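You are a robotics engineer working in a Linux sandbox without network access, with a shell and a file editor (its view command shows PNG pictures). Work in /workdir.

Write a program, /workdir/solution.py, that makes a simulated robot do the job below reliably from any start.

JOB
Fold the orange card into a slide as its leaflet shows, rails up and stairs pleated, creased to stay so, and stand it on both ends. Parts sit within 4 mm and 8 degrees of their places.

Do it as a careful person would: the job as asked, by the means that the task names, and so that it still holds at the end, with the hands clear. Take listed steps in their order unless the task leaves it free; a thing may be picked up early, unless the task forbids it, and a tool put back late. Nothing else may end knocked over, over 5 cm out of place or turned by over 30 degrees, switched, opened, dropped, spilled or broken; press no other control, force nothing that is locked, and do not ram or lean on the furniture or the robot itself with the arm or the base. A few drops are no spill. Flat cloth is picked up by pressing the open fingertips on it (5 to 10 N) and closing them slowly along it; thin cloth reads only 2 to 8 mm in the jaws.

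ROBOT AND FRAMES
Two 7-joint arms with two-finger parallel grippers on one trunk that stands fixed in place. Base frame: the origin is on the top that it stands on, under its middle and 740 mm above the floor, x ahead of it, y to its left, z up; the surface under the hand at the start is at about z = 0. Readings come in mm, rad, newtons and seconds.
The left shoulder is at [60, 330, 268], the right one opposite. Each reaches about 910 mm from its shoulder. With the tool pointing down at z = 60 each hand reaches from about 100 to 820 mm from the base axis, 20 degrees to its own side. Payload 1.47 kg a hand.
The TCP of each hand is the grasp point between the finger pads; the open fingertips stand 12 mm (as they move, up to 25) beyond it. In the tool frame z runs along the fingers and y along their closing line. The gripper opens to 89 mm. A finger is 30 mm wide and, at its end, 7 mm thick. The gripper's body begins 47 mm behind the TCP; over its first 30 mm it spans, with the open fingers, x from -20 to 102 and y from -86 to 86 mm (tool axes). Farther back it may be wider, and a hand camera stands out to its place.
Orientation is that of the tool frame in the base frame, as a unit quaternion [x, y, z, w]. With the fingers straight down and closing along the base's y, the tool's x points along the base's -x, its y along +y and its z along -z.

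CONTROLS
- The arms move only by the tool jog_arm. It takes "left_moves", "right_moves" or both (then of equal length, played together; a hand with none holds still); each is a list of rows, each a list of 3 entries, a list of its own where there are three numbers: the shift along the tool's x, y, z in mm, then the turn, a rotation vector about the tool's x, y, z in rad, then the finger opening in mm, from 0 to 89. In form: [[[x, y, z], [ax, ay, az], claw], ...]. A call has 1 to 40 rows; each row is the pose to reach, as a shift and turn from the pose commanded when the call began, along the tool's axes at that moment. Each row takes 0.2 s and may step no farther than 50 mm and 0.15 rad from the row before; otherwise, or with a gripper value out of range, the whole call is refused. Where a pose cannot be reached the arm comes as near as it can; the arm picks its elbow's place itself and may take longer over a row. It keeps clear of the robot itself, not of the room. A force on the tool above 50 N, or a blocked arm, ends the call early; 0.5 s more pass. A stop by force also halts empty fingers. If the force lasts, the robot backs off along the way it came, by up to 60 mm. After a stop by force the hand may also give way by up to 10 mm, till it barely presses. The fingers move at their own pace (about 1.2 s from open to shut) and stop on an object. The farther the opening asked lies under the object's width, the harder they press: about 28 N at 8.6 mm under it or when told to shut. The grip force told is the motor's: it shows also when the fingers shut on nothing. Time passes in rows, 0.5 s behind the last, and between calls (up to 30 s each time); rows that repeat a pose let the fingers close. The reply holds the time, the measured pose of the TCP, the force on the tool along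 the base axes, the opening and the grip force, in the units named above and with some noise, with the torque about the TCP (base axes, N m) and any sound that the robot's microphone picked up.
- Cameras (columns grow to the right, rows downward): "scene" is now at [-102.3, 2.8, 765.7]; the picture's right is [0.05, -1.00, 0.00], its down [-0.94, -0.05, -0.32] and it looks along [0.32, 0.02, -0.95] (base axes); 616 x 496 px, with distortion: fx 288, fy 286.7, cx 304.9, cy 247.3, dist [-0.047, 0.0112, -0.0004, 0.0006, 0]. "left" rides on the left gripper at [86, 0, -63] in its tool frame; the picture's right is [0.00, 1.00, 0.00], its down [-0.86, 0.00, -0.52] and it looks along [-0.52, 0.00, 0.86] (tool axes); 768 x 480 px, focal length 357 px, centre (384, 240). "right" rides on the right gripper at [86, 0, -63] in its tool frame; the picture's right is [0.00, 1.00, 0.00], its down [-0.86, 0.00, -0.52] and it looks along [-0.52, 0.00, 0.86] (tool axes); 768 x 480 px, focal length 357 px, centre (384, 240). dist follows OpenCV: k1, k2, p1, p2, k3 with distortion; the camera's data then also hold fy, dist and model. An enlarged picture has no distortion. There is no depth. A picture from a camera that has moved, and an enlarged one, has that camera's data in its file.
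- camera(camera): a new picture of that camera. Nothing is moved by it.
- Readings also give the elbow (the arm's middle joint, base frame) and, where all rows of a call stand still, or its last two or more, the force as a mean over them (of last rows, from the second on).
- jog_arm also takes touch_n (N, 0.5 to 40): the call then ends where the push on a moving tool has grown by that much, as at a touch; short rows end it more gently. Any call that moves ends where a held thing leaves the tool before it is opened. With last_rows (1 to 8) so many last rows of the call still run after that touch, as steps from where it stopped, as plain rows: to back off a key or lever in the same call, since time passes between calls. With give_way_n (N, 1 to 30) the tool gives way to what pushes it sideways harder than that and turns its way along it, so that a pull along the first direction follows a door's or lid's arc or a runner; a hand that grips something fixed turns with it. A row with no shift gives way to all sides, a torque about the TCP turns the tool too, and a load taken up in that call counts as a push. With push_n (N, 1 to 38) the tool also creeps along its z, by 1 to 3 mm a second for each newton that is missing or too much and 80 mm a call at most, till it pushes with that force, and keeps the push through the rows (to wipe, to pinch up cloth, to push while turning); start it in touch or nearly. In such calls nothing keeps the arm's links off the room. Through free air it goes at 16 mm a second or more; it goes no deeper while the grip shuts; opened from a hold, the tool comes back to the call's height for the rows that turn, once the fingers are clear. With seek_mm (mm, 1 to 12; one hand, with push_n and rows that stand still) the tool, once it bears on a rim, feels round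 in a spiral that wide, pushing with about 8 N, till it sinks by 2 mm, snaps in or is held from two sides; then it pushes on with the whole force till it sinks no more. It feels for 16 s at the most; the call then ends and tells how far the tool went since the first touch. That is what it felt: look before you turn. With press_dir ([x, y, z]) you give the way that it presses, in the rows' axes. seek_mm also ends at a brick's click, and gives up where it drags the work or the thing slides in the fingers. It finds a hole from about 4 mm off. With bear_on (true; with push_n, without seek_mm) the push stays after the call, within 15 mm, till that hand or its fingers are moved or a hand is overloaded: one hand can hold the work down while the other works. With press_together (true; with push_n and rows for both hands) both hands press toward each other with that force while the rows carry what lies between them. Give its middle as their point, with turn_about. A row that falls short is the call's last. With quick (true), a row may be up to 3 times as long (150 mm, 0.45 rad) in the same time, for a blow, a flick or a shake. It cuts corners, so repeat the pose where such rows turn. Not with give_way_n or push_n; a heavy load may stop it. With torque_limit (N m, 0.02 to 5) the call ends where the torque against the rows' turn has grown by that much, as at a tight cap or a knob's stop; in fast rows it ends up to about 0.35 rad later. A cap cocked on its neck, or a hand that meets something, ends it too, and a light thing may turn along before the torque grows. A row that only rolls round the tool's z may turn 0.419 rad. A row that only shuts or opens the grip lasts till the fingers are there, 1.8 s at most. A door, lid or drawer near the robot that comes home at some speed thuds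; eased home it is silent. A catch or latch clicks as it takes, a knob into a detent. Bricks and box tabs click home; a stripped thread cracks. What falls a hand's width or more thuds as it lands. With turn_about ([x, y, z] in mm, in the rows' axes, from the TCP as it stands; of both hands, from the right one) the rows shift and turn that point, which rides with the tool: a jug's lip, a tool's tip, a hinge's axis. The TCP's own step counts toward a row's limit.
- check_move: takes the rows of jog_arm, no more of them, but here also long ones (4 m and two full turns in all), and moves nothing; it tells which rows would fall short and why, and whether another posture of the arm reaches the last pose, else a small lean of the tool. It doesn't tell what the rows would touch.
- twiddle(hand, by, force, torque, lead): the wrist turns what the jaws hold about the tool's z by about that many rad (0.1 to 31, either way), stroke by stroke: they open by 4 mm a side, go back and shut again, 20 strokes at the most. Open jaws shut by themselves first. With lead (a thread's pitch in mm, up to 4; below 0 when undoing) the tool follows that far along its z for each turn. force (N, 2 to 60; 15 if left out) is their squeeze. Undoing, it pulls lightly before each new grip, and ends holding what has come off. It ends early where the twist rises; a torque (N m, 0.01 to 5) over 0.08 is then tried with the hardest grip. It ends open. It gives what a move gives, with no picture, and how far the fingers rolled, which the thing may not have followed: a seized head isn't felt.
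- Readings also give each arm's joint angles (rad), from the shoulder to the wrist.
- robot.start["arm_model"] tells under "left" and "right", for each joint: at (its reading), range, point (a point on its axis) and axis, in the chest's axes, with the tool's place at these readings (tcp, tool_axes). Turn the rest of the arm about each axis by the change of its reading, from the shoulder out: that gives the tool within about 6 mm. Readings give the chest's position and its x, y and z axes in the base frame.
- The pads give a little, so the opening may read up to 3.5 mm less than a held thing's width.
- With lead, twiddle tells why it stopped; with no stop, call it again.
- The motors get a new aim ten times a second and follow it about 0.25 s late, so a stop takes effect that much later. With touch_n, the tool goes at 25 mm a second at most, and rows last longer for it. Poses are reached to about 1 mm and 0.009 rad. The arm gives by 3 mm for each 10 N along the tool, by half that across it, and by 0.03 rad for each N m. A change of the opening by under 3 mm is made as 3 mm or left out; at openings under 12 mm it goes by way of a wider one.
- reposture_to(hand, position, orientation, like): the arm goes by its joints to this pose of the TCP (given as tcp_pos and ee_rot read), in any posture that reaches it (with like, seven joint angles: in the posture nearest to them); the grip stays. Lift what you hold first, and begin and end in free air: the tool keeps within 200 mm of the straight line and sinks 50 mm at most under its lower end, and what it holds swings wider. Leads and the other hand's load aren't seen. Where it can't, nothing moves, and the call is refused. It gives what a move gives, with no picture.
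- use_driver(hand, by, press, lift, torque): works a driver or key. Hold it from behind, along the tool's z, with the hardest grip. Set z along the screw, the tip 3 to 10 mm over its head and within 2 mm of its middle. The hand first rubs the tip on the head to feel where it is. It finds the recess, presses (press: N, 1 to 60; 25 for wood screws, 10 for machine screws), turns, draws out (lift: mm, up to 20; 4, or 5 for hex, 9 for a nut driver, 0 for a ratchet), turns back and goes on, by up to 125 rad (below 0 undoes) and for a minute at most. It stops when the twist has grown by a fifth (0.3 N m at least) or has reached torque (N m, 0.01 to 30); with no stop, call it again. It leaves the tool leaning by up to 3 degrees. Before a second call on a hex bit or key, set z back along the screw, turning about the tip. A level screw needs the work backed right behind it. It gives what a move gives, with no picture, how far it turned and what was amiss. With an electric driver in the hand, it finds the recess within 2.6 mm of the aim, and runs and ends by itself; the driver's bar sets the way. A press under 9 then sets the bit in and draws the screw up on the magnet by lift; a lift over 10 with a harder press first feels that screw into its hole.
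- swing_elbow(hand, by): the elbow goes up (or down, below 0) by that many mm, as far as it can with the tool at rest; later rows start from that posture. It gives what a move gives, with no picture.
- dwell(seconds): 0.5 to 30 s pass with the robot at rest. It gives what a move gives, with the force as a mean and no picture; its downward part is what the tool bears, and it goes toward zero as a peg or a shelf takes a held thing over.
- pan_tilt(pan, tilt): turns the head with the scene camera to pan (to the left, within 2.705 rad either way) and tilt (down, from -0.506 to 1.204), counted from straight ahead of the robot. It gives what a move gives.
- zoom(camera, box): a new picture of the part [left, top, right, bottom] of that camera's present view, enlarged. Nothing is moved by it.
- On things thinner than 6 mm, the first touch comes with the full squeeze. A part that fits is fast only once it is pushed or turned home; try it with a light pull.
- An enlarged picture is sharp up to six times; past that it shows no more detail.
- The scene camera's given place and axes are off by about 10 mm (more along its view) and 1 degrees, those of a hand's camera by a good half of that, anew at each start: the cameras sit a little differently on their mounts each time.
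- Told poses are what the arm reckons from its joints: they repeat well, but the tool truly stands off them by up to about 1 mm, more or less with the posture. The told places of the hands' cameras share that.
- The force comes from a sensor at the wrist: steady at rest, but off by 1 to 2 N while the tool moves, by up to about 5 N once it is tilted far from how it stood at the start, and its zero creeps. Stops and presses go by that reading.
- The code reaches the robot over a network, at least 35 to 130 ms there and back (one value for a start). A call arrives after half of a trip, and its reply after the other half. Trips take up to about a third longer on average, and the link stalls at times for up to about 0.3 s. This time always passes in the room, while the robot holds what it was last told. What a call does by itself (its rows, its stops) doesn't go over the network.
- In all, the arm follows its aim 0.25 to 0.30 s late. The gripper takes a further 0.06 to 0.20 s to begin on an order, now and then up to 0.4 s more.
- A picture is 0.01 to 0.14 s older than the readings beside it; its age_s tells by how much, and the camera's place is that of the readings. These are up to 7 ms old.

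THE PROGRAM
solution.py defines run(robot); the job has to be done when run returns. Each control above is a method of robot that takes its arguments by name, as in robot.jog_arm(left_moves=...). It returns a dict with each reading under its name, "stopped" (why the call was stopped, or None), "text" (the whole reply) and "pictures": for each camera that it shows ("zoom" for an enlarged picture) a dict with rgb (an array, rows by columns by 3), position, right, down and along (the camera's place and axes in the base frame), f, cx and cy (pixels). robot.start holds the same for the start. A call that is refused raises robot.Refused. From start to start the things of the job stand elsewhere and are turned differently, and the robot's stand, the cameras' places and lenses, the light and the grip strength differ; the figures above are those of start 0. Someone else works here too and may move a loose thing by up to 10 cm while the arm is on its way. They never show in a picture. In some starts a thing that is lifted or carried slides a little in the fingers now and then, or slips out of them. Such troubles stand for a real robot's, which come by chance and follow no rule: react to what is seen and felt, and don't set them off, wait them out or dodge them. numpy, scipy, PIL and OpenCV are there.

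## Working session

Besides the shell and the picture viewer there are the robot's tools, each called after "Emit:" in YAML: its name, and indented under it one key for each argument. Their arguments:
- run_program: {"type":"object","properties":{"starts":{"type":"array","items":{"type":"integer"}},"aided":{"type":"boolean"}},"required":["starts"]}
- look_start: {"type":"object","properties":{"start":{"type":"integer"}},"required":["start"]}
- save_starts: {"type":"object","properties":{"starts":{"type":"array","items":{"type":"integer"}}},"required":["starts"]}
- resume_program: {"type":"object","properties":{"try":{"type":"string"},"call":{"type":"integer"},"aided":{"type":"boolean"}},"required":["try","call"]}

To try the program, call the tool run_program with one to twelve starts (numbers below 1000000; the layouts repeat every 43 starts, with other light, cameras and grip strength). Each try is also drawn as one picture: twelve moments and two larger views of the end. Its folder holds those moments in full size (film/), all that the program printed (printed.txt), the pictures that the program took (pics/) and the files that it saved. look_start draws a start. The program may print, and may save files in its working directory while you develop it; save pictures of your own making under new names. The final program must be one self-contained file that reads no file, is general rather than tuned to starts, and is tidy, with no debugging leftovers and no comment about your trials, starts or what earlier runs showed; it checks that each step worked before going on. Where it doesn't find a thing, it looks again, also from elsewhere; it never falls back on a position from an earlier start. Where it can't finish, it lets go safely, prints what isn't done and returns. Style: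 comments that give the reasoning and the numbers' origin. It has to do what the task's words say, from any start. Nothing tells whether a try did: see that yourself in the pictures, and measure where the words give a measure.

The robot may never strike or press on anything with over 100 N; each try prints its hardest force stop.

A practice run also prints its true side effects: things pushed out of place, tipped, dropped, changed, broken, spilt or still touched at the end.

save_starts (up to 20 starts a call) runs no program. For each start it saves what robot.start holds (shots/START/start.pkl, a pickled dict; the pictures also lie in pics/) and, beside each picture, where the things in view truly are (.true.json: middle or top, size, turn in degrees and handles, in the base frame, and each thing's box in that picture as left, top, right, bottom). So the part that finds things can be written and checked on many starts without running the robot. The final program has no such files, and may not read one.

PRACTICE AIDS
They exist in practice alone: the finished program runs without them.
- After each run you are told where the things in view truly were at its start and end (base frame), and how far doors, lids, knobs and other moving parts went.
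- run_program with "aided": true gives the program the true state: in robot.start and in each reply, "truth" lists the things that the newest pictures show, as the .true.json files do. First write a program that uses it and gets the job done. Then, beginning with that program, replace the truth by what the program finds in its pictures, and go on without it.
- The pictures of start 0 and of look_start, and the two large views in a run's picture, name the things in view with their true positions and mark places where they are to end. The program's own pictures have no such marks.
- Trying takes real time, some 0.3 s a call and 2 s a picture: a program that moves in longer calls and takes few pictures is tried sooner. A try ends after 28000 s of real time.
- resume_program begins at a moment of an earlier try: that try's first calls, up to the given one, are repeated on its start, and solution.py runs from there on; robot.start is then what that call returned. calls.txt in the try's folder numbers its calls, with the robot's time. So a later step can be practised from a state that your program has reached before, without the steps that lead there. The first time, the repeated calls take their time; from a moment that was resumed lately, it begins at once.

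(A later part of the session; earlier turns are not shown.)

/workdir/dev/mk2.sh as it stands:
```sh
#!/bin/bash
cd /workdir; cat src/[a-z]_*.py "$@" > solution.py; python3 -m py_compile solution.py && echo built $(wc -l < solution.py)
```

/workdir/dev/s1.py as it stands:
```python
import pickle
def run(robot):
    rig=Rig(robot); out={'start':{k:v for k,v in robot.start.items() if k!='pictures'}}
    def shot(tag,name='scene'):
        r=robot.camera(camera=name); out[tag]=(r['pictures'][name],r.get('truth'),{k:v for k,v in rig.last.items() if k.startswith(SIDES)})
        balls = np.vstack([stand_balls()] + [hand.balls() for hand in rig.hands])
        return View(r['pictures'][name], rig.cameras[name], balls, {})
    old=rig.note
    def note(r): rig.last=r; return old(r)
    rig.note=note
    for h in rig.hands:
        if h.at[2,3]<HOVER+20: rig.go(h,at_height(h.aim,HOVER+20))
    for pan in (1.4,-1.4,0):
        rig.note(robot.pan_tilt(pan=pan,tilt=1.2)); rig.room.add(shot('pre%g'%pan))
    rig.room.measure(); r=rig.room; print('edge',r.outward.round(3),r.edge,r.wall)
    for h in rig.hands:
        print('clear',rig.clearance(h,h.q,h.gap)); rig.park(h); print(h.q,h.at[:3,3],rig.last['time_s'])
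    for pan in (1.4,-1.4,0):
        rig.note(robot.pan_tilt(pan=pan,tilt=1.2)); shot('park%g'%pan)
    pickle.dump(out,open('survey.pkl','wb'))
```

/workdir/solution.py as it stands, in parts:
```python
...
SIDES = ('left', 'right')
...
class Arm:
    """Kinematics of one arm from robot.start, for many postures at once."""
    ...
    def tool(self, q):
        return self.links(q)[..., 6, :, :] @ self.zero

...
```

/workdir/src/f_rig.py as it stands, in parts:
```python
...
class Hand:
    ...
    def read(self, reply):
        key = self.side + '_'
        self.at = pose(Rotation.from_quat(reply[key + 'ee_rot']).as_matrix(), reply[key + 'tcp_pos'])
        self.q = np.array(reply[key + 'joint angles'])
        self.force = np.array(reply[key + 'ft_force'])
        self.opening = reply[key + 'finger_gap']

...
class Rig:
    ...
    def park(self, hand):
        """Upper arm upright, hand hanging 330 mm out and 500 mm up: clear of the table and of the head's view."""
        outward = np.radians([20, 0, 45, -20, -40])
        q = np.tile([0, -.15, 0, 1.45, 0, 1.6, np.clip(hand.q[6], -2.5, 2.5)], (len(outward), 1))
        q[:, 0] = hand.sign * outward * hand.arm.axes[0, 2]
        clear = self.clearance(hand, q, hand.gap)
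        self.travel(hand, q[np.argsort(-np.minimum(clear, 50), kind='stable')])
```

```bash
cd /workdir && for f in f0 pick26 e7 e13 e15 e17 e18 chain; do echo "#### $f"; cat dev/$f.py; done; cat dev/mont.py dev/grid.py; cat shots/0/pics/000_scene.true.json | head -c 3000
```

```text
#### f0
HU=[160,204,232,260,288,316]; NAMES=['platform','top riser','upper tread','middle riser','lower tread','bottom riser']
GA=tool([22-24.4,0,0],[1,0,0],[0,1,0])      # card frame with origin in the mid-plane
def ang(b,cams=('scene',)):
    o={}
    for c in cams: b.pic(c); o.update(angles(b))
    return o
def arc(f,a0,a1,step=5.):
    n=int(max(1,np.ceil(abs(a1-a0)/step))); return [f(a0+(a1-a0)*(i+1)/n) for i in range(n)]
def follow(A,q,W):
    T=A.fk(q)[0]; m=9
    for T2 in W:
        D=inv(T)@T2; n=int(max(1,np.linalg.norm(D[:3,3])/40,np.linalg.norm(rotv(D[:3,:3]))/.15))
        for i in range(n):
            q,e=A.ik(between(T,T2,(i+1)/n),q,margin=0,it=15)
            m=min(m,(q-A.lo).min(),(A.hi-q).min(), 9 if e<1e-3 else -e)
            if m<0: return m
        T=T2
    return m
ARMS={}
def settle(b,h,W):
    A=ARMS[h]; q0=np.array(b.last[h+'_joint angles'])
    c=[(min(follow(A,q,W[1:]),.4)-.02*abs(q-q0).sum()+A.fk(q)[1][3][2]/2000,q) for q in A.all(W[0],24)]
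    s,q=max(c,key=lambda x:x[0]); print('posture',h,q,follow(A,q,W[1:])); b.repost(h,W[0],like=q)
def panel(a,k):
    F=np.eye(4)
    for i in range(k): F=F@about([HU[i],0,0],[0,1,0],-np.radians(a[i]))
    return F
def settle2(b,h,Ws):
    A=ARMS[h]; q0=np.array(b.last[h+'_joint angles']); c=[]
    for i,W in enumerate(Ws):
        qs=[A.ik(W[0],q0)]; qs=[q for q,e in qs if e<1e-3]+A.all(W[0],16)
        c+=[(min(follow(A,q,W[1:]),.3)-.02*abs(q-q0).sum()+A.fk(q)[1][3][2]/2000,i,q) for q in qs]
    s,i,q=max(c,key=lambda x:x[0]); print('posture',h,i,q,'%.2f'%follow(A,q,Ws[i][1:])); b.repost(h,Ws[i][0],like=q); return i
def rep(b,tag,cams=('scene',)):
    a=ang(b,cams); print(tag,[a.get(n) for n in ['far rail','near rail']+NAMES],'FB',b.force('right'),'gaps',b.last['left_finger_gap'],b.last['right_finger_gap'],(b.last['stopped'] or '')[:60]); return a
#### pick26
def card2(x,y,deg): return pose(rotm([0,0,np.radians(deg)]), [x,y,0])
def pick26(robot):
    b = Bot(robot); h='left'; g=53
    for k in SIDES: ARMS[k]=Arm(robot.start,k)
    C = card_truth(b)
    up = lambda h: shift([0,0,380-b.cmd[h][2,3]]) @ b.cmd[h]
    b.play({k: b.line(k, up(k)) for k in SIDES})
    b.go('right', tool([380,-300,420],[0,0,-1],[-1,0,0]))
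    H=lambda w,u=171: tool([u,0,w+tipz(g)],[0,0,-1],[1,0,0])
    b.go(h, C@H(200,90), g); b.pic('left'); b.pic('scene'); C=card_truth(b); b.go(h, C@H(150,176)); b.go(h, C@H(5,176))
    b.go(h, C@H(-3,176), mm=1, touch_n=2); w=b.at(h)[2,3]-tipz(g)-.6
    C2=card2(385,150,-140)
    b.go(h,C@H(w),mm=3); b.go(h, C2@H(w), mm=6); b.go(h, C2@H(150)); b.pic('left'); b.pic('scene'); C3=card_truth(b)
    assert np.linalg.norm(C3[:3,3]-C2[:3,3])<22
    G=lambda u,w=0.9: C3@tool([u-24.4,0,w],[1,0,0],[0,1,0])
    b.repost(h, G(-40,120), like=[0.36,0.47,-0.57,2.55,0.95,1.88,-1.57])
    b.go(h, G(-20), 20); b.go(h, G(22), mm=8); b.grip(h,0); still(b,h)
    b.go(h, G(22,60), mm=10); b.go(h, G(22,340))
    b.go(h, tool([430,170,340],[-.3,-.95,0],[0,0,1])); b.show('station',[h])
    return b
#### e7
def card2(x,y,deg): return pose(rotm([0,0,np.radians(deg)]), [x,y,0])
def run(robot):
    b = Bot(robot); h='left'; g=53
    def rel(tag):
        b.pic('scene'); b.pic('left'); C=card_truth(b); D=inv(C)@b.at(h)
        print(tag,'uv',D[:2,3],'ang %.1f'%np.degrees(np.arctan2(D[1,0],D[0,0])),'F',b.force(h),'z',b.at(h)[2,3], b.last[h+'_finger_gap'],(b.last['stopped'] or '')[:60]); return C
    b.pic('scene'); C = card_truth(b)
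    C=C@shift([0,0,0])
    # first with the chute's middle well clear of the post
    H=lambda w,u=171: tool([u,0,w+tipz(g)],[0,0,-1],[1,0,0])
    b.go(h, C@H(200,90), g); b.go(h, C@H(150,176)); b.go(h, C@H(5,176)); b.show('pre',[h])
    b.go(h, C@H(-3,176), mm=1, touch_n=2); b.show('touch',[h]); w=b.at(h)[2,3]-tipz(g)-.6; print(w)
    b.go(h, C@H(w,176)); still(b,h); rel('down')
    C2=card2(385,150,-140)
    P0=C@H(w); P1=C2@H(w)
    b.go(h,P0,mm=3)
    for s in (.33,.66,1):
        b.go(h, between(P0,P1,s), mm=6); rel('%s'%s)
    b.go(h, C2@H(150)); C3=rel('up'); print(C3[:3,3])
    if np.linalg.norm(C3[:3,3]-C2[:3,3])>22: return
    G=lambda u,w=0.9: C3@tool([u-24.4,0,w],[1,0,0],[0,1,0])
    b.repost(h, G(-40,120), like=[0.36,0.47,-0.57,2.55,0.95,1.88,-1.57]); b.show('rep',[h]); print(b.last['left_joint angles'])
    b.go(h, G(-20), 20); savepic('pre', b.pic('left')); b.show('pre',[h])
    if b.last['stopped']: return
    b.go(h, G(22), mm=8); b.show('in',[h]); b.grip(h,0); still(b,h); b.show('shut',[h])
    b.go(h, G(22,60), mm=10); b.show('lift',[h]); savepic('lift', b.pic('left')); b.pic('scene'); print(angles(b))
    b.go(h, G(22,340)); b.pic('left'); print(angles(b))
    S=tool([430,170,340],[-.3,-.95,0],[0,0,1]); 
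    b.go(h, S); b.show('station',[h]); print(b.last['left_joint angles']); savepic('st', b.pic('left')); b.pic('scene'); print(angles(b))
#### e13
def run(robot):
    b = Bot(robot); A,B='left','right'; b.gap[A]=0
    for h in SIDES: ARMS[h]=Arm(MODEL,h)
    b.go(A,shift([-110,-50,-50])@b.cmd[A]); ga=GA.copy(); K=b.cmd[A]@inv(ga); uB=44
    for s in (1,-1):
        if s<0:
            K0=K; f=lambda a:K0@about([0,0,0],[1,0,0],np.radians(a))
            b.play({A:[(T@ga,0) for T in arc(f,0,-180,8)]}); K=f(-180)
        G=lambda dd,g,w=0: tool([uB,s*(24+dd+tipz(g)),w],[0,-s,0],[1,0,0])
        b.grip(B,20)
        if s>0: settle2(b,B,[[K@G(70,20),K@G(-10,2)]])
        b.go(B,K@G(70,20)); b.go(B,K@G(7,2),mm=15); b.grip(B,0); still(b,B,2); rep(b,'pinched')
        b.grip(A,8); ga=shift([0,-s*3.5,0])@GA; b.go(A,K@ga,mm=3); still(b,A,2); b.grip(A,0); still(b,A,2); b.show('regrip')
        K0=K; f=lambda a:K0@about([0,s*24,0],[s,0,0],-np.radians(a))
        b.play({A:[(T@ga,0) for T in arc(f,0,118,6)]+[(f(118)@ga,0)]*2}); rep(b,'118')
        b.play({A:[(T@ga,0) for T in arc(f,118,66,6)]}); b.grip(B,12); b.go(B,K@G(60,12),mm=15); rep(b,'free')
        b.play({A:[(T@ga,0) for T in arc(f,66,0,8)]})
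        h=11.5; g=h+2.4; w=h-g/2
        b.go(B,K@G(25,g,w),g); b.go(B,K@G(12,g,w),mm=6); b.go(B,K@G(-9,g,w),mm=2); still(b,B,2); rep(b,'pushed'); b.show('p')
        b.play({B:[(K@G(-9,g,w-1),0)]*8}); rep(b,'V'); b.show('v'); savepic('V%d'%s,b.pic(B))
        b.note(robot.dwell(seconds=12)); b.play({B:[(K@G(-9,g,w),g)]*4}); b.go(B,K@G(12,g,w),mm=3); b.go(B,K@G(70,g,w)); rep(b,'done')
        print(b.truth()['orange card slide'], K@np.array([80,0,0,1]))
#### e15
def run(robot):
    b = Bot(robot); A,B='left','right'; b.gap[A]=0
    for h in SIDES: ARMS[h]=Arm(MODEL,h)
    ga=shift([0,3.5,0])@GA; K=b.cmd[A]@inv(ga); s=-1
    gp=lambda x,dd=0: tool([176.5,s*(24-14+dd+tipz(2)),0],[0,-s,0],[x,0,0])
    GG=lambda x: (lambda t,dd=0: K@about([160,0,0],[0,1,0],np.radians(-t))@gp(x,dd))
    b.grip(B,26)
    i=settle2(b,B,[[G(0,70),G(0)]+arc(G,0,-80,20) for G in (GG(1),GG(-1))]); x=(1,-1)[i]; G=GG(x)
    b.go(B,G(0),mm=15); b.grip(B,0); still(b,B,2)
    b.play({B:[(T,0) for T in arc(G,0,-77,5)]+[(G(-77),0)]*2}); rep(b,'H1',(B,'scene')); b.note(robot.dwell(seconds=12))
    b.play({B:[(T,0) for T in arc(G,-77,-47,5)]}); b.grip(A,10); b.go(A,K@shift([-70,0,0])@ga,mm=10); rep(b,'handed',(B,'scene'))
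    b.go(A,shift([0,200,100])@b.cmd[A])
    gp=gp(x); print('x',x)
    P=tool([300,0,420],[-1,0,0],[0,0,1])@shift([-204,0,0]) # u up, printed side toward the robot
    print(P)
    settle2(b,B,[[P@gp]]); b.show('st'); rep(b,'st',(B,'scene'))
    savepic('st',b.pic('scene'))
#### e17
def pts(q):
    th=np.radians(np.cumsum(q)); return np.vstack([[0,0],np.cumsum(np.c_[np.cos(th),np.sin(th)]*28,0)])
def run(robot):
    b = Bot(robot); A,B='left','right'; b.gap[B]=0
    gp=tool([176.5-204,-(24-14+tipz(2)),0],[0,1,0],[1,0,0]); P=b.cmd[B]@inv(gp)
    def G(p,t,d,dd=0,dep=14): return P@shift([p[0],0,p[1]])@about([0,0,0],[0,1,0],np.radians(-t))@tool([d+15,24-dep+dd+tipz(2),0],[0,-1,0],[1,0,0])
    def st(tag):
        a=ang(b,(A,'scene')); q=[a.get(n) for n in NAMES]; print(tag,q,'F',b.force(A),b.last['left_finger_gap'],b.last['right_finger_gap'],(b.last['stopped'] or '')[:60]); return q[1:]
    q=st('start')
    for k,(d,tos,back) in enumerate([(16,(-130,-141),-88),(19,(30,60,100,130,150,158),94),(16,(-15,-30,-60,-100,-130,-143),-88),(19,(15,30,45,60,80,100,120,140,160,175),96),(16,(-15,-30,-45,-60,-80,-100,-120,-140,-160),-90)]):
        p=pts(q)[k]; t0=sum(q[:k]); now=q[k]
        b.go(A,G(p,t0+now,d,40),14); b.go(A,G(p,t0+now,d),mm=15); b.grip(A,0); still(b,A,2); st('k%d grip'%k)
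        for to in tos:
            b.play({A:[(T,0) for T in arc(lambda t:G(p,t0+t,d),now,to,5)]+[(G(p,t0+to,d),0)]*2}); now=to; st('k%d %d'%(k,to))
        b.note(robot.dwell(seconds=12)); savepic('top%d'%k,b.pic(A)); savepic('topB%d'%k,b.pic(B)); st('held')
        b.play({A:[(T,0) for T in arc(lambda t:G(p,t0+t,d),now,back,4)]}); st('back'); b.grip(A,14); b.go(A,G(p,t0+back,d,40),mm=10); q=st('free'); savepic('free%d'%k,b.pic(A))
#### e18
def pts(q):
    th=np.radians(np.cumsum(q)); return np.vstack([[0,0],np.cumsum(np.c_[np.cos(th),np.sin(th)]*28,0)])
def run(robot):
    b = Bot(robot); A,B='left','right'; b.gap[B]=0
    gp=tool([176.5-204,-(24-14+tipz(2)),0],[0,1,0],[1,0,0]); P=b.cmd[B]@inv(gp)
    def G(q,d,dd=0,dep=14):
        p=pts(q)[len(q)-1]
        return P@shift([p[0],0,p[1]])@about([0,0,0],[0,1,0],np.radians(-sum(q)))@tool([d+15,24-dep+dd+tipz(2),0],[0,-1,0],[1,0,0])
    def st(tag):
        a=ang(b,(B,'scene')); q=[a.get(n) for n in NAMES]; print(tag,q,'F',b.force(A),b.last['left_finger_gap'],b.last['right_finger_gap'],(b.last['stopped'] or '')[:60]); return q[1:]
    q=st('start')
    for k,(d,tos,back) in ((3,(19,[(-120,120,-125,0),(-140,130,-100,0),(-140,130,-100,15),(-140,130,-100,30),(-140,130,-100,60),(-140,130,-100,100),(-140,130,-100,140),(-140,130,-100,155)],(-86,94,-86,94))),
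                           (4,(15,[(-130,130,-130,130,0),(-140,125,-140,125,0),(-140,125,-140,125,-15),(-140,125,-140,125,-30),(-140,125,-140,125,-60),(-140,125,-140,125,-100),(-140,125,-140,125,-130),(-140,125,-140,125,-143)],(-88,96,-88,96,-88)))):
        now=np.array(q[:k+1])
        b.go(A,G(now,d,40),14); b.go(A,G(now,d),mm=15); b.grip(A,0); still(b,A,2); st('k%d grip'%k)
        def to(t):
            t=np.array(t,float); n=int(max(1,np.ceil(abs(t-now).max()/4),np.ceil(abs((t-now).sum())/5)))
            b.play({A:[(G(now+(t-now)*min(1,(i+1)/n),d),0) for i in range(n+2)]}); now[:]=t
        for t in tos: to(t); st('k%d %s'%(k,t))
        b.note(robot.dwell(seconds=12)); savepic('top%d'%k,b.pic(A)); savepic('topB%d'%k,b.pic(B)); st('held')
        to(back); st('back'); b.grip(A,14); b.go(A,G(now,d,40),mm=10); q=st('free'); savepic('free%d'%k,b.pic(A)); savepic('freeB%d'%k,b.pic(B))
#### chain
import numpy as np
from scipy.optimize import minimize
np.set_printoptions(precision=1,suppress=True,linewidth=150)
L=np.array([44,28,28,28,28,28.])
def pts(q):
    th=np.radians(np.cumsum(q)); n=len(q)
    return np.vstack([[0,0],np.cumsum(np.c_[np.cos(th),np.sin(th)]*L[:n,None],0)])   # H1..H(n+1)
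class Chain:
    def __init__(s,f=.11,e0=9.,a=.48,b=4.,rel=.85,kpow=1.):
        s.q=np.zeros(6); s.r=np.zeros(6); s.D=np.zeros(6); s.x=np.ones(6); s.f=f; s.e0=e0; s.a=a; s.b=b; s.rel=rel; s.kpow=kpow
    def E(s): return np.maximum(s.e0,s.a*s.D+s.b)
    def k(s): return (s.e0/s.E())**s.kpow/s.e0
    def upd(s,hold=False):
        s.D=np.maximum(s.D,abs(s.q)); E=s.E()
        if hold: s.x=np.where(abs(s.q-s.r)>E*s.rel,s.rel,s.x); E=E*s.rel
        s.r=np.clip(s.r,s.q-E,s.q+E)
    def step(s,n,P=None,th=None):
        """hinges 0..n-1 active; hinge n-1 at P, child direction th"""
        E=s.E()[:n]; k=s.k()[:n]; r=s.r[:n]; q0=s.q[:n].copy(); eps=.15
        def fn(q):
            d=q-r; c=np.clip(d,-E,E); dq=q-q0; sq=np.sqrt(dq*dq+eps*eps)
            return (k*c*(d-c/2)).sum()+s.f*sq.sum(), k*c+s.f*dq/sq
        cons=[]
        if P is not None:
            def c(q): return np.r_[pts(q)[n-1]-P, q.sum()-th] if n>2 else np.r_[q[0]-np.degrees(np.arctan2(P[1],P[0])),q.sum()-th] if n==2 else np.r_[q.sum()-th]
            cons=[{'type':'eq','fun':c}]
        res=minimize(fn,q0,jac=True,constraints=cons,bounds=[(-140,175)]*n,method='SLSQP',options=dict(maxiter=200,ftol=1e-7))
        s.q[:n]=res.x; s.upd()
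    def move(s,n,P,th,step=3.):
        P0=pts(s.q)[n-1]; t0=s.q[:n].sum(); N=int(max(1,abs(th-t0)/step,np.linalg.norm(P-P0)/1.))
        for i in range(N): s.step(n,P0+(P-P0)*(i+1)/N,t0+(th-t0)*(i+1)/N)
    def free(s):
        k=s.k(); b=s.f/k; s.q=np.clip(s.q,s.r-b,s.r+b)
if __name__=='__main__':
    c=Chain()
    for k,tos in enumerate([(-88,),(-130,-142),(130,145,152),(-130,-150,-160,-170),(130,150,170,180),(-130,-150,-160,-170)]):
        P=pts(c.q)[k]; t0=c.q[:k].sum()
        for to in tos: c.move(k+1,P,t0+to); print(k,to,c.q)
        c.upd(True); c.move(k+1,P,t0+(np.sign(to)*88 if k else -52)); c.free(); print('free',c.q)
import sys
from PIL import Image
# usage: mont.py out cols width files...
out,cols,w=sys.argv[1],int(sys.argv[2]),int(sys.argv[3]); fs=sys.argv[4:]
ims=[Image.open(f).convert('RGB') for f in fs]; ims=[im.resize((w,int(im.height*w/im.width)),Image.LANCZOS) for im in ims]
h=max(im.height for im in ims); rows=(len(ims)+cols-1)//cols
W=Image.new('RGB',(w*cols,h*rows))
for k,im in enumerate(ims): W.paste(im,(w*(k%cols),h*(k//cols)))
W.save(out)
exec(open('/workdir/dev/lib0.py').read())
def loadpic(n):
    p={k:(np.array(v) if isinstance(v,list) else v) for k,v in json.load(open(n+'.json')).items()}
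    p['rgb']=np.array(Image.open(n+'.png').convert('RGB')); return p
def rectify(p,O,U,V,ur,vr,res,step=None,gain=1):
    u=np.arange(ur[0],ur[1],res); v=np.arange(vr[0],vr[1],res)
    X=np.asarray(O,float)+u[None,:,None]*np.asarray(U,float)+v[:,None,None]*np.asarray(V,float)
    m=proj(p,X).astype(np.float32); im=cv2.remap(p['rgb'],m[...,0],m[...,1],cv2.INTER_CUBIC)
    if gain!=1: im=(255*(im/255.)**gain).astype(np.uint8)
    if step:
        for a in np.arange(np.ceil(ur[0]/step)*step,ur[1],step):
            c=int((a-ur[0])/res); im[::4,c]=(0,255,255); cv2.putText(im,'%d'%a,(c+1,10),0,.35,(0,0,255))
        for a in np.arange(np.ceil(vr[0]/step)*step,vr[1],step):
            c=int((a-vr[0])/res); im[c,::4]=(0,255,255); cv2.putText(im,'%d'%a,(1,c-1),0,.35,(0,0,255))
    return im
{"time_s": 0.0, "things": [{"name": "orange card slide", "centre": [161.0, -23.0, 1.0], "size": [160.0, 48.0, 2.0], "yaw": -69.0, "tilt": 0, "foot_top_z": [0.0, 2.0], "box": [289, 235, 349, 269]}, {"name": "slide leaflet", "centre": [401.0, 15.0, 133.0], "size": [420.0, 193.0, 265.0], "yaw": -84.0, "tilt": 0, "foot_top_z": [0.0, 265.0], "box": [214, 88, 401, 208]}, {"name": "orange card slide bottom riser", "centre": [252.0, -255.0, 1.0], "handles": [[254.0, -261.0, 1.0]], "moves": "turns", "axis": [-0.93, -0.37, 0.0], "pivot": [247.0, -242.0, 1.0], "now": -0.0, "shut_open": [-94.0, 0.0], "box": [393, 217, 409, 234]}, {"name": "orange card slide lower tread", "centre": [242.0, -229.0, 1.0], "moves": "turns", "axis": [-0.93, -0.37, 0.0], "pivot": [237.0, -216.0, 1.0], "now": -0.0, "shut_open": [94.0, 0.0], "box": [385, 219, 400, 236]}, {"name": "orange card slide middle riser", "centre": [232.0, -203.0, 1.0], "moves": "turns", "axis": [-0.93, -0.37, 0.0], "pivot": [227.0, -190.0, 1.0], "now":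 -0.0, "shut_open": [-94.0, 0.0], "box": [375, 222, 392, 240]}, {"name": "orange card slide upper tread", "centre": [221.0, -177.0, 1.0], "moves": "turns", "axis": [-0.93, -0.37, 0.0], "pivot": [216.0, -164.0, 1.0], "now": -0.0, "shut_open": [94.0, 0.0], "box": [366, 225, 382, 243]}, {"name": "orange card slide top riser", "centre": [211.0, -151.0, 1.0], "moves": "turns", "axis": [-0.93, -0.37, 0.0], "pivot": [206.0, -138.0, 1.0], "now": -0.0, "shut_open": [-94.0, 0.0], "box": [357, 228, 373, 246]}, {"name": "orange card slide platform", "centre": [198.0, -118.0, 1.0], "moves": "turns", "axis": [-0.93, -0.37, 0.0], "pivot": [190.0, -97.0, 1.0], "now": -0.0, "shut_open": [-42.0, 0.0], "box": [343, 231, 364, 251]}, {"name": "water chute", "centre": [438.0, -667.0, 48.0], "size": [140.0, 36.0, 84.0], "yaw": -90.0, "tilt": 0, "foot_top_z": [6.0, 90.0], "box": [522, 152, 554, 178]}, {"name": "tower staircase", "centre": [275.0, -600.0, 35.0], "size": [32.0, 56.0, 70.0], "yaw": -90.0, "tilt": 0, "foot_top_z": [0.0, 70.0], "box": [513, 219, 526, 231]}, {"name": "wooden parts holder", "centre": [410.0, -675.0, 44.0], "size": [200.0, 105.0, 88.0], "yaw": -90.0, "tilt": 0, "foot_top_z": [0.0, 88.0], "box": [498, 156, 563, 194]}]}
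```

View /workdir/start0/pics/000_scene.png

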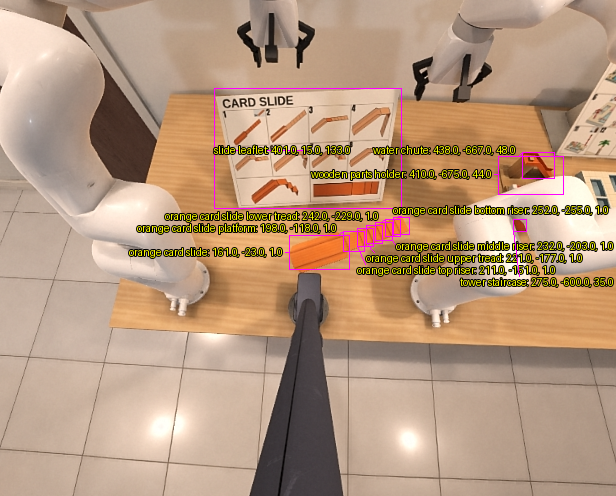

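```bash
cd /workdir && cat > /tmp/t2.py <<'EOF'
import sys,pickle; sys.path.insert(0,'/workdir')
from solution import *
np.set_printoptions(precision=2,suppress=True,linewidth=150)
st=pickle.load(open('/workdir/shots/0/start.pkl','rb'))
for side in SIDES:
    A=Arm(st,side); print(A.points,A.axes,A.low,A.high)
    for q in ([0,-.15,0,1.45,0,1.6,0],[0,-.6,0,.7,0,1.3,0],[0,-.7,0,.9,0,1.6,0],[0,-.9,0,.7,0,1.6,0],[0,-.5,0,1.0,0,1.5,0]):
        T=A.tool(np.array(q,float)); print(q,T[:3,3],T[:3,2],T[:3,0])
EOF
python3 /tmp/t2.py
```

```text
[[  59.87  329.92  268.1 ]
 [  59.87  329.92  268.1 ]
 [  59.9   329.89  561.13]
 [ 112.41  329.95  561.13]
 [  34.89  329.86  903.57]
 [  34.89  329.86  903.57]
 [ -41.14  329.86 1000.64]] [[ 0.  0. -1.]
 [-0.  1.  0.]
 [-0.  0. -1.]
 [-0.  1.  0.]
 [-0.  0. -1.]
 [-0.  1.  0.]
 [-0. -0. -1.]] [-3.05 -2.02 -3.05 -0.05 -3.05 -1.66 -3.05] [3.05 2.06 3.05 3.16 3.05 3.11 3.05]
[0, -0.15, 0, 1.45, 0, 1.6, 0] [510.15 330.09 510.47] [ 0.24  0.   -0.97] [0.97 0.   0.24]
[0, -0.6, 0, 0.7, 0, 1.3, 0] [ 125.19  329.93 1004.98] [0.99 0.   0.17] [-0.17 -0.    0.99]
[0, -0.7, 0, 0.9, 0, 1.6, 0] [161.03 329.95 895.04] [ 0.97  0.   -0.23] [0.23 0.   0.97]
[0, -0.9, 0, 0.7, 0, 1.6, 0] [-50.66 329.87 928.51] [0.99 0.   0.17] [-0.17 -0.    0.99]
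[0, -0.5, 0, 1.0, 0, 1.5, 0] [317.76 330.01 854.54] [ 0.91  0.   -0.42] [0.42 0.   0.91]
[[  60.13 -330.08  268.1 ]
 [  60.13 -330.08  268.1 ]
 [  60.05 -330.1   561.13]
 [ 112.6  -330.15  561.12]
 [  35.15 -330.13  903.56]
 [  35.15 -330.13  903.56]
 [ -40.9  -330.12 1000.57]] [[ 0.  0.  1.]
 [-0.  1.  0.]
 [ 0. -0.  1.]
 [-0.  1. -0.]
 [-0.  0.  1.]
 [-0.  1. -0.]
 [-0.  0.  1.]] [-3.05 -2.02 -3.05 -0.05 -3.05 -1.66 -3.05] [3.05 2.06 3.05 3.16 3.05 3.11 3.05]
[0, -0.15, 0, 1.45, 0, 1.6, 0] [ 510.4  -329.97  510.47] [ 0.24  0.   -0.97] [0.97 0.   0.24]
[0, -0.6, 0, 0.7, 0, 1.3, 0] [ 125.39 -330.12 1004.96] [0.99 0.   0.17] [-0.17  0.    0.99]
[0, -0.7, 0, 0.9, 0, 1.6, 0] [ 161.26 -330.12  895.05] [ 0.97  0.   -0.23] [0.23 0.   0.97]
[0, -0.9, 0, 0.7, 0, 1.6, 0] [ -50.44 -330.21  928.51] [0.99 0.   0.17] [-0.17 -0.    0.99]
[0, -0.5, 0, 1.0, 0, 1.5, 0] [ 317.99 -330.05  854.54] [ 0.91  0.   -0.42] [0.42 0.   0.91]
```

```bash
cd /workdir && python3 - <<'EOF'
p='src/f_rig.py'; s=open(p).read()
s=s.replace('''hand hanging 330 mm out and 500 mm up''','''hand hanging 360 mm out and 430 mm up''')
s=s.replace("np.radians([20, 0, 45, -20, -40])","np.radians([40, 20, 65, 0, -20])")
s=s.replace("[0, -.15, 0, 1.45, 0, 1.6, np.clip","[0, -.3, 0, 1.7, 0, 1.74, np.clip")
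open(p,'w').write(s)
EOF
dev/mk2.sh dev/s1.py
```

```text
built 649
```

Emit:
run_program:
  starts: [0,4,9]
  aided: true

```text
start 0: the program ran to its end; ended at 25 s after 18 calls; force stops 0; side effects: none; picture: runs/032_start0/film.png
truly, at the start (base frame, mm): orange card slide middle [161.0, -23.0, 1.0], turned -69.0 degrees; slide leaflet middle [401.0, 15.0, 133.0], turned -84.0 degrees; orange card slide bottom riser middle [252.0, -255.0, 1.0], turned to -0.0 degrees (shut -94.0, open 0.0); orange card slide lower tread middle [242.0, -229.0, 1.0], turned to -0.0 degrees (shut 94.0, open 0.0); orange card slide middle riser middle [232.0, -203.0, 1.0], turned to -0.0 degrees (shut -94.0, open 0.0); orange card slide upper tread middle [221.0, -177.0, 1.0], turned to -0.0 degrees (shut 94.0, open 0.0); orange card slide top riser middle [211.0, -151.0, 1.0], turned to -0.0 degrees (shut -94.0, open 0.0); orange card slide platform middle [198.0, -118.0, 1.0], turned to -0.0 degrees (shut -42.0, open 0.0); water chute middle [438.0, -667.0, 48.0], turned -90.0 degrees; tower staircase middle [275.0, -600.0, 35.0], turned -90.0 degrees; wooden parts holder middle [410.0, -675.0, 44.0], turned -90.0 degrees
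truly, at the end (base frame, mm): orange card slide middle [161.0, -23.0, 1.0], turned -69.0 degrees; water chute middle [438.0, -667.0, 48.0], turned -90.0 degrees; tower staircase middle [275.0, -600.0, 35.0], turned -90.0 degrees; slide tower middle [275.0, -680.0, 41.0], turned -90.0 degrees; beaded lane line middle [375.0, -675.0, 23.0], turned -90.0 degrees
truly, parts that move: orange card slide bottom riser turns from -94 (shut) to 0 (open) degrees: -0 at the start, -0 to -0 on the way, -0 at the end; orange card slide lower tread turns from 94 (shut) to 0 (open) degrees: -0 at the start, -0 to -0 on the way, -0 at the end; orange card slide middle riser turns from -94 (shut) to 0 (open) degrees: -0 at the start, -0 to -0 on the way, -0 at the end; orange card slide upper tread turns from 94 (shut) to 0 (open) degrees: -0 at the start, -0 to -0 on the way, -0 at the end; orange card slide top riser turns from -94 (shut) to 0 (open) degrees: -0 at the start, -0 to -0 on the way, -0 at the end; orange card slide platform turns from -42 (shut) to 0 (open) degrees: -0 at the start, -0 to -0 on the way, -0 at the end
edge [-1.  0.  0.] 84.00000000000006 740.0
clear 66.54979705810547
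[-0.672 -0.302 -0.024  1.7   -0.005  1.742 -2.491] [337.1 565.3 452. ] 13.0
clear 50.89478302001953
[-0.675 -0.305 -0.017  1.705 -0.005  1.735 -2.485] [ 339.  -564.1  451.1] 17.9

start 4: the program ran to its end; ended at 21 s after 16 calls; force stops 0; side effects: none; picture: runs/032_start4/film.png
truly, at the start (base frame, mm): orange card slide middle [221.0, 336.0, 1.0], turned 11.0 degrees; slide leaflet middle [274.0, -44.0, 133.0], turned -133.0 degrees; orange card slide middle riser middle [411.0, 373.0, 1.0], turned to -0.0 degrees (shut -94.0, open 0.0); orange card slide upper tread middle [384.0, 367.0, 1.0], turned to -0.0 degrees (shut 94.0, open 0.0); orange card slide lower tread middle [439.0, 378.0, 1.0], turned to -0.0 degrees (shut 94.0, open 0.0); orange card slide top riser middle [356.0, 362.0, 1.0], turned to -0.0 degrees (shut -94.0, open 0.0); orange card slide bottom riser middle [466.0, 383.0, 1.0], turned to -0.0 degrees (shut -94.0, open 0.0); orange card slide platform middle [321.0, 355.0, 1.0], turned to -0.0 degrees (shut -42.0, open 0.0); orange card slide near rail middle [228.0, 305.0, 1.0], turned to 0.0 degrees (shut 92.0, open 0.0)
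truly, at the end (base frame, mm): orange card slide middle [221.0, 336.0, 1.0], turned 11.0 degrees; slide leaflet middle [274.0, -44.0, 133.0], turned -133.0 degrees
truly, parts that move: orange card slide middle riser turns from -94 (shut) to 0 (open) degrees: -0 at the start, -0 to -0 on the way, -0 at the end; orange card slide upper tread turns from 94 (shut) to 0 (open) degrees: -0 at the start, -0 to -0 on the way, -0 at the end; orange card slide lower tread turns from 94 (shut) to 0 (open) degrees: -0 at the start, -0 to -0 on the way, -0 at the end; orange card slide top riser turns from -94 (shut) to 0 (open) degrees: -0 at the start, -0 to -0 on the way, -0 at the end; orange card slide bottom riser turns from -94 (shut) to 0 (open) degrees: -0 at the start, -0 to -0 on the way, -0 at the end; orange card slide platform turns from -42 (shut) to 0 (open) degrees: -0 at the start, -0 to -0 on the way, -0 at the end; orange card slide near rail turns from 92 (shut) to 0 (open) degrees: 0 at the start, 0 to 0 on the way, 0 at the end
edge [-0.692  0.722  0.   ] 266.6869207950211 538.2180955808093
clear 109.29899597167969
[-0.696 -0.3   -0.003  1.7    0.     1.74   1.899] [339.  563.9 451.5] 12.3
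clear 66.73340606689453
[ 3.510e-01 -3.020e-01 -5.000e-03  1.698e+00  2.000e-03  1.742e+00
 -2.311e+00] [ 401.5 -206.1  451.8] 13.9

start 9: the program ran to its end; ended at 24 s after 17 calls; force stops 0; side effects: none; picture: runs/032_start9/film.png
truly, at the start (base frame, mm): orange card slide middle [100.0, -115.0, 1.0], turned 73.0 degrees; orange card slide lower tread middle [166.0, 97.0, 1.0], turned to -0.0 degrees (shut 94.0, open 0.0); orange card slide middle riser middle [158.0, 70.0, 1.0], turned to -0.0 degrees (shut -94.0, open 0.0); orange card slide bottom riser middle [175.0, 124.0, 1.0], turned to -0.0 degrees (shut -94.0, open 0.0); orange card slide upper tread middle [150.0, 44.0, 1.0], turned to -0.0 degrees (shut 94.0, open 0.0); orange card slide top riser middle [141.0, 17.0, 1.0], turned to -0.0 degrees (shut -94.0, open 0.0); orange card slide platform middle [131.0, -17.0, 1.0], turned to -0.0 degrees (shut -42.0, open 0.0)
truly, at the end (base frame, mm): orange card slide middle [100.0, -115.0, 1.0], turned 73.0 degrees
truly, parts that move: orange card slide lower tread turns from 94 (shut) to 0 (open) degrees: -0 at the start, -0 to -0 on the way, -0 at the end; orange card slide middle riser turns from -94 (shut) to 0 (open) degrees: -0 at the start, -0 to -0 on the way, -0 at the end; orange card slide bottom riser turns from -94 (shut) to 0 (open) degrees: -0 at the start, -0 to -0 on the way, -0 at the end; orange card slide upper tread turns from 94 (shut) to 0 (open) degrees: -0 at the start, -0 to -0 on the way, -0 at the end; orange card slide top riser turns from -94 (shut) to 0 (open) degrees: -0 at the start, -0 to -0 on the way, -0 at the end; orange card slide platform turns from -42 (shut) to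 0 (open) degrees: -0 at the start, -0 to -0 on the way, -0 at the end
edge [1. 0. 0.] 292.0 552.0
clear 98.67897033691406
[-0.649 -0.3   -0.035  1.702 -0.01   1.737 -2.395] [340.4 563.9 450.8] 15.5
clear 94.81983184814453
[-0.695 -0.297 -0.005  1.696  0.     1.744  2.443] [ 338.9 -564.6  451.8] 16.8
```

```bash
cd /workdir && ls runs/032_start0 runs/032_start0/pics | head -40; python3 dev/mont.py /tmp/m.png 3 520 $(for s in 0 4 9; do ls runs/032_start$s/pics/*scene.png | tail -3; done)
```

```text
runs/032_start0:
calls.txt
film
film.png
pics
printed.txt
solution.py
survey.pkl

runs/032_start0/pics:
000_left.json
000_left.png
000_right.json
000_right.png
000_scene.json
000_scene.png
005_scene.json
005_scene.png
007_scene.json
007_scene.png
009_scene.json
009_scene.png
016_scene.json
016_scene.png
018_scene.json
018_scene.png
020_scene.json
020_scene.png
```

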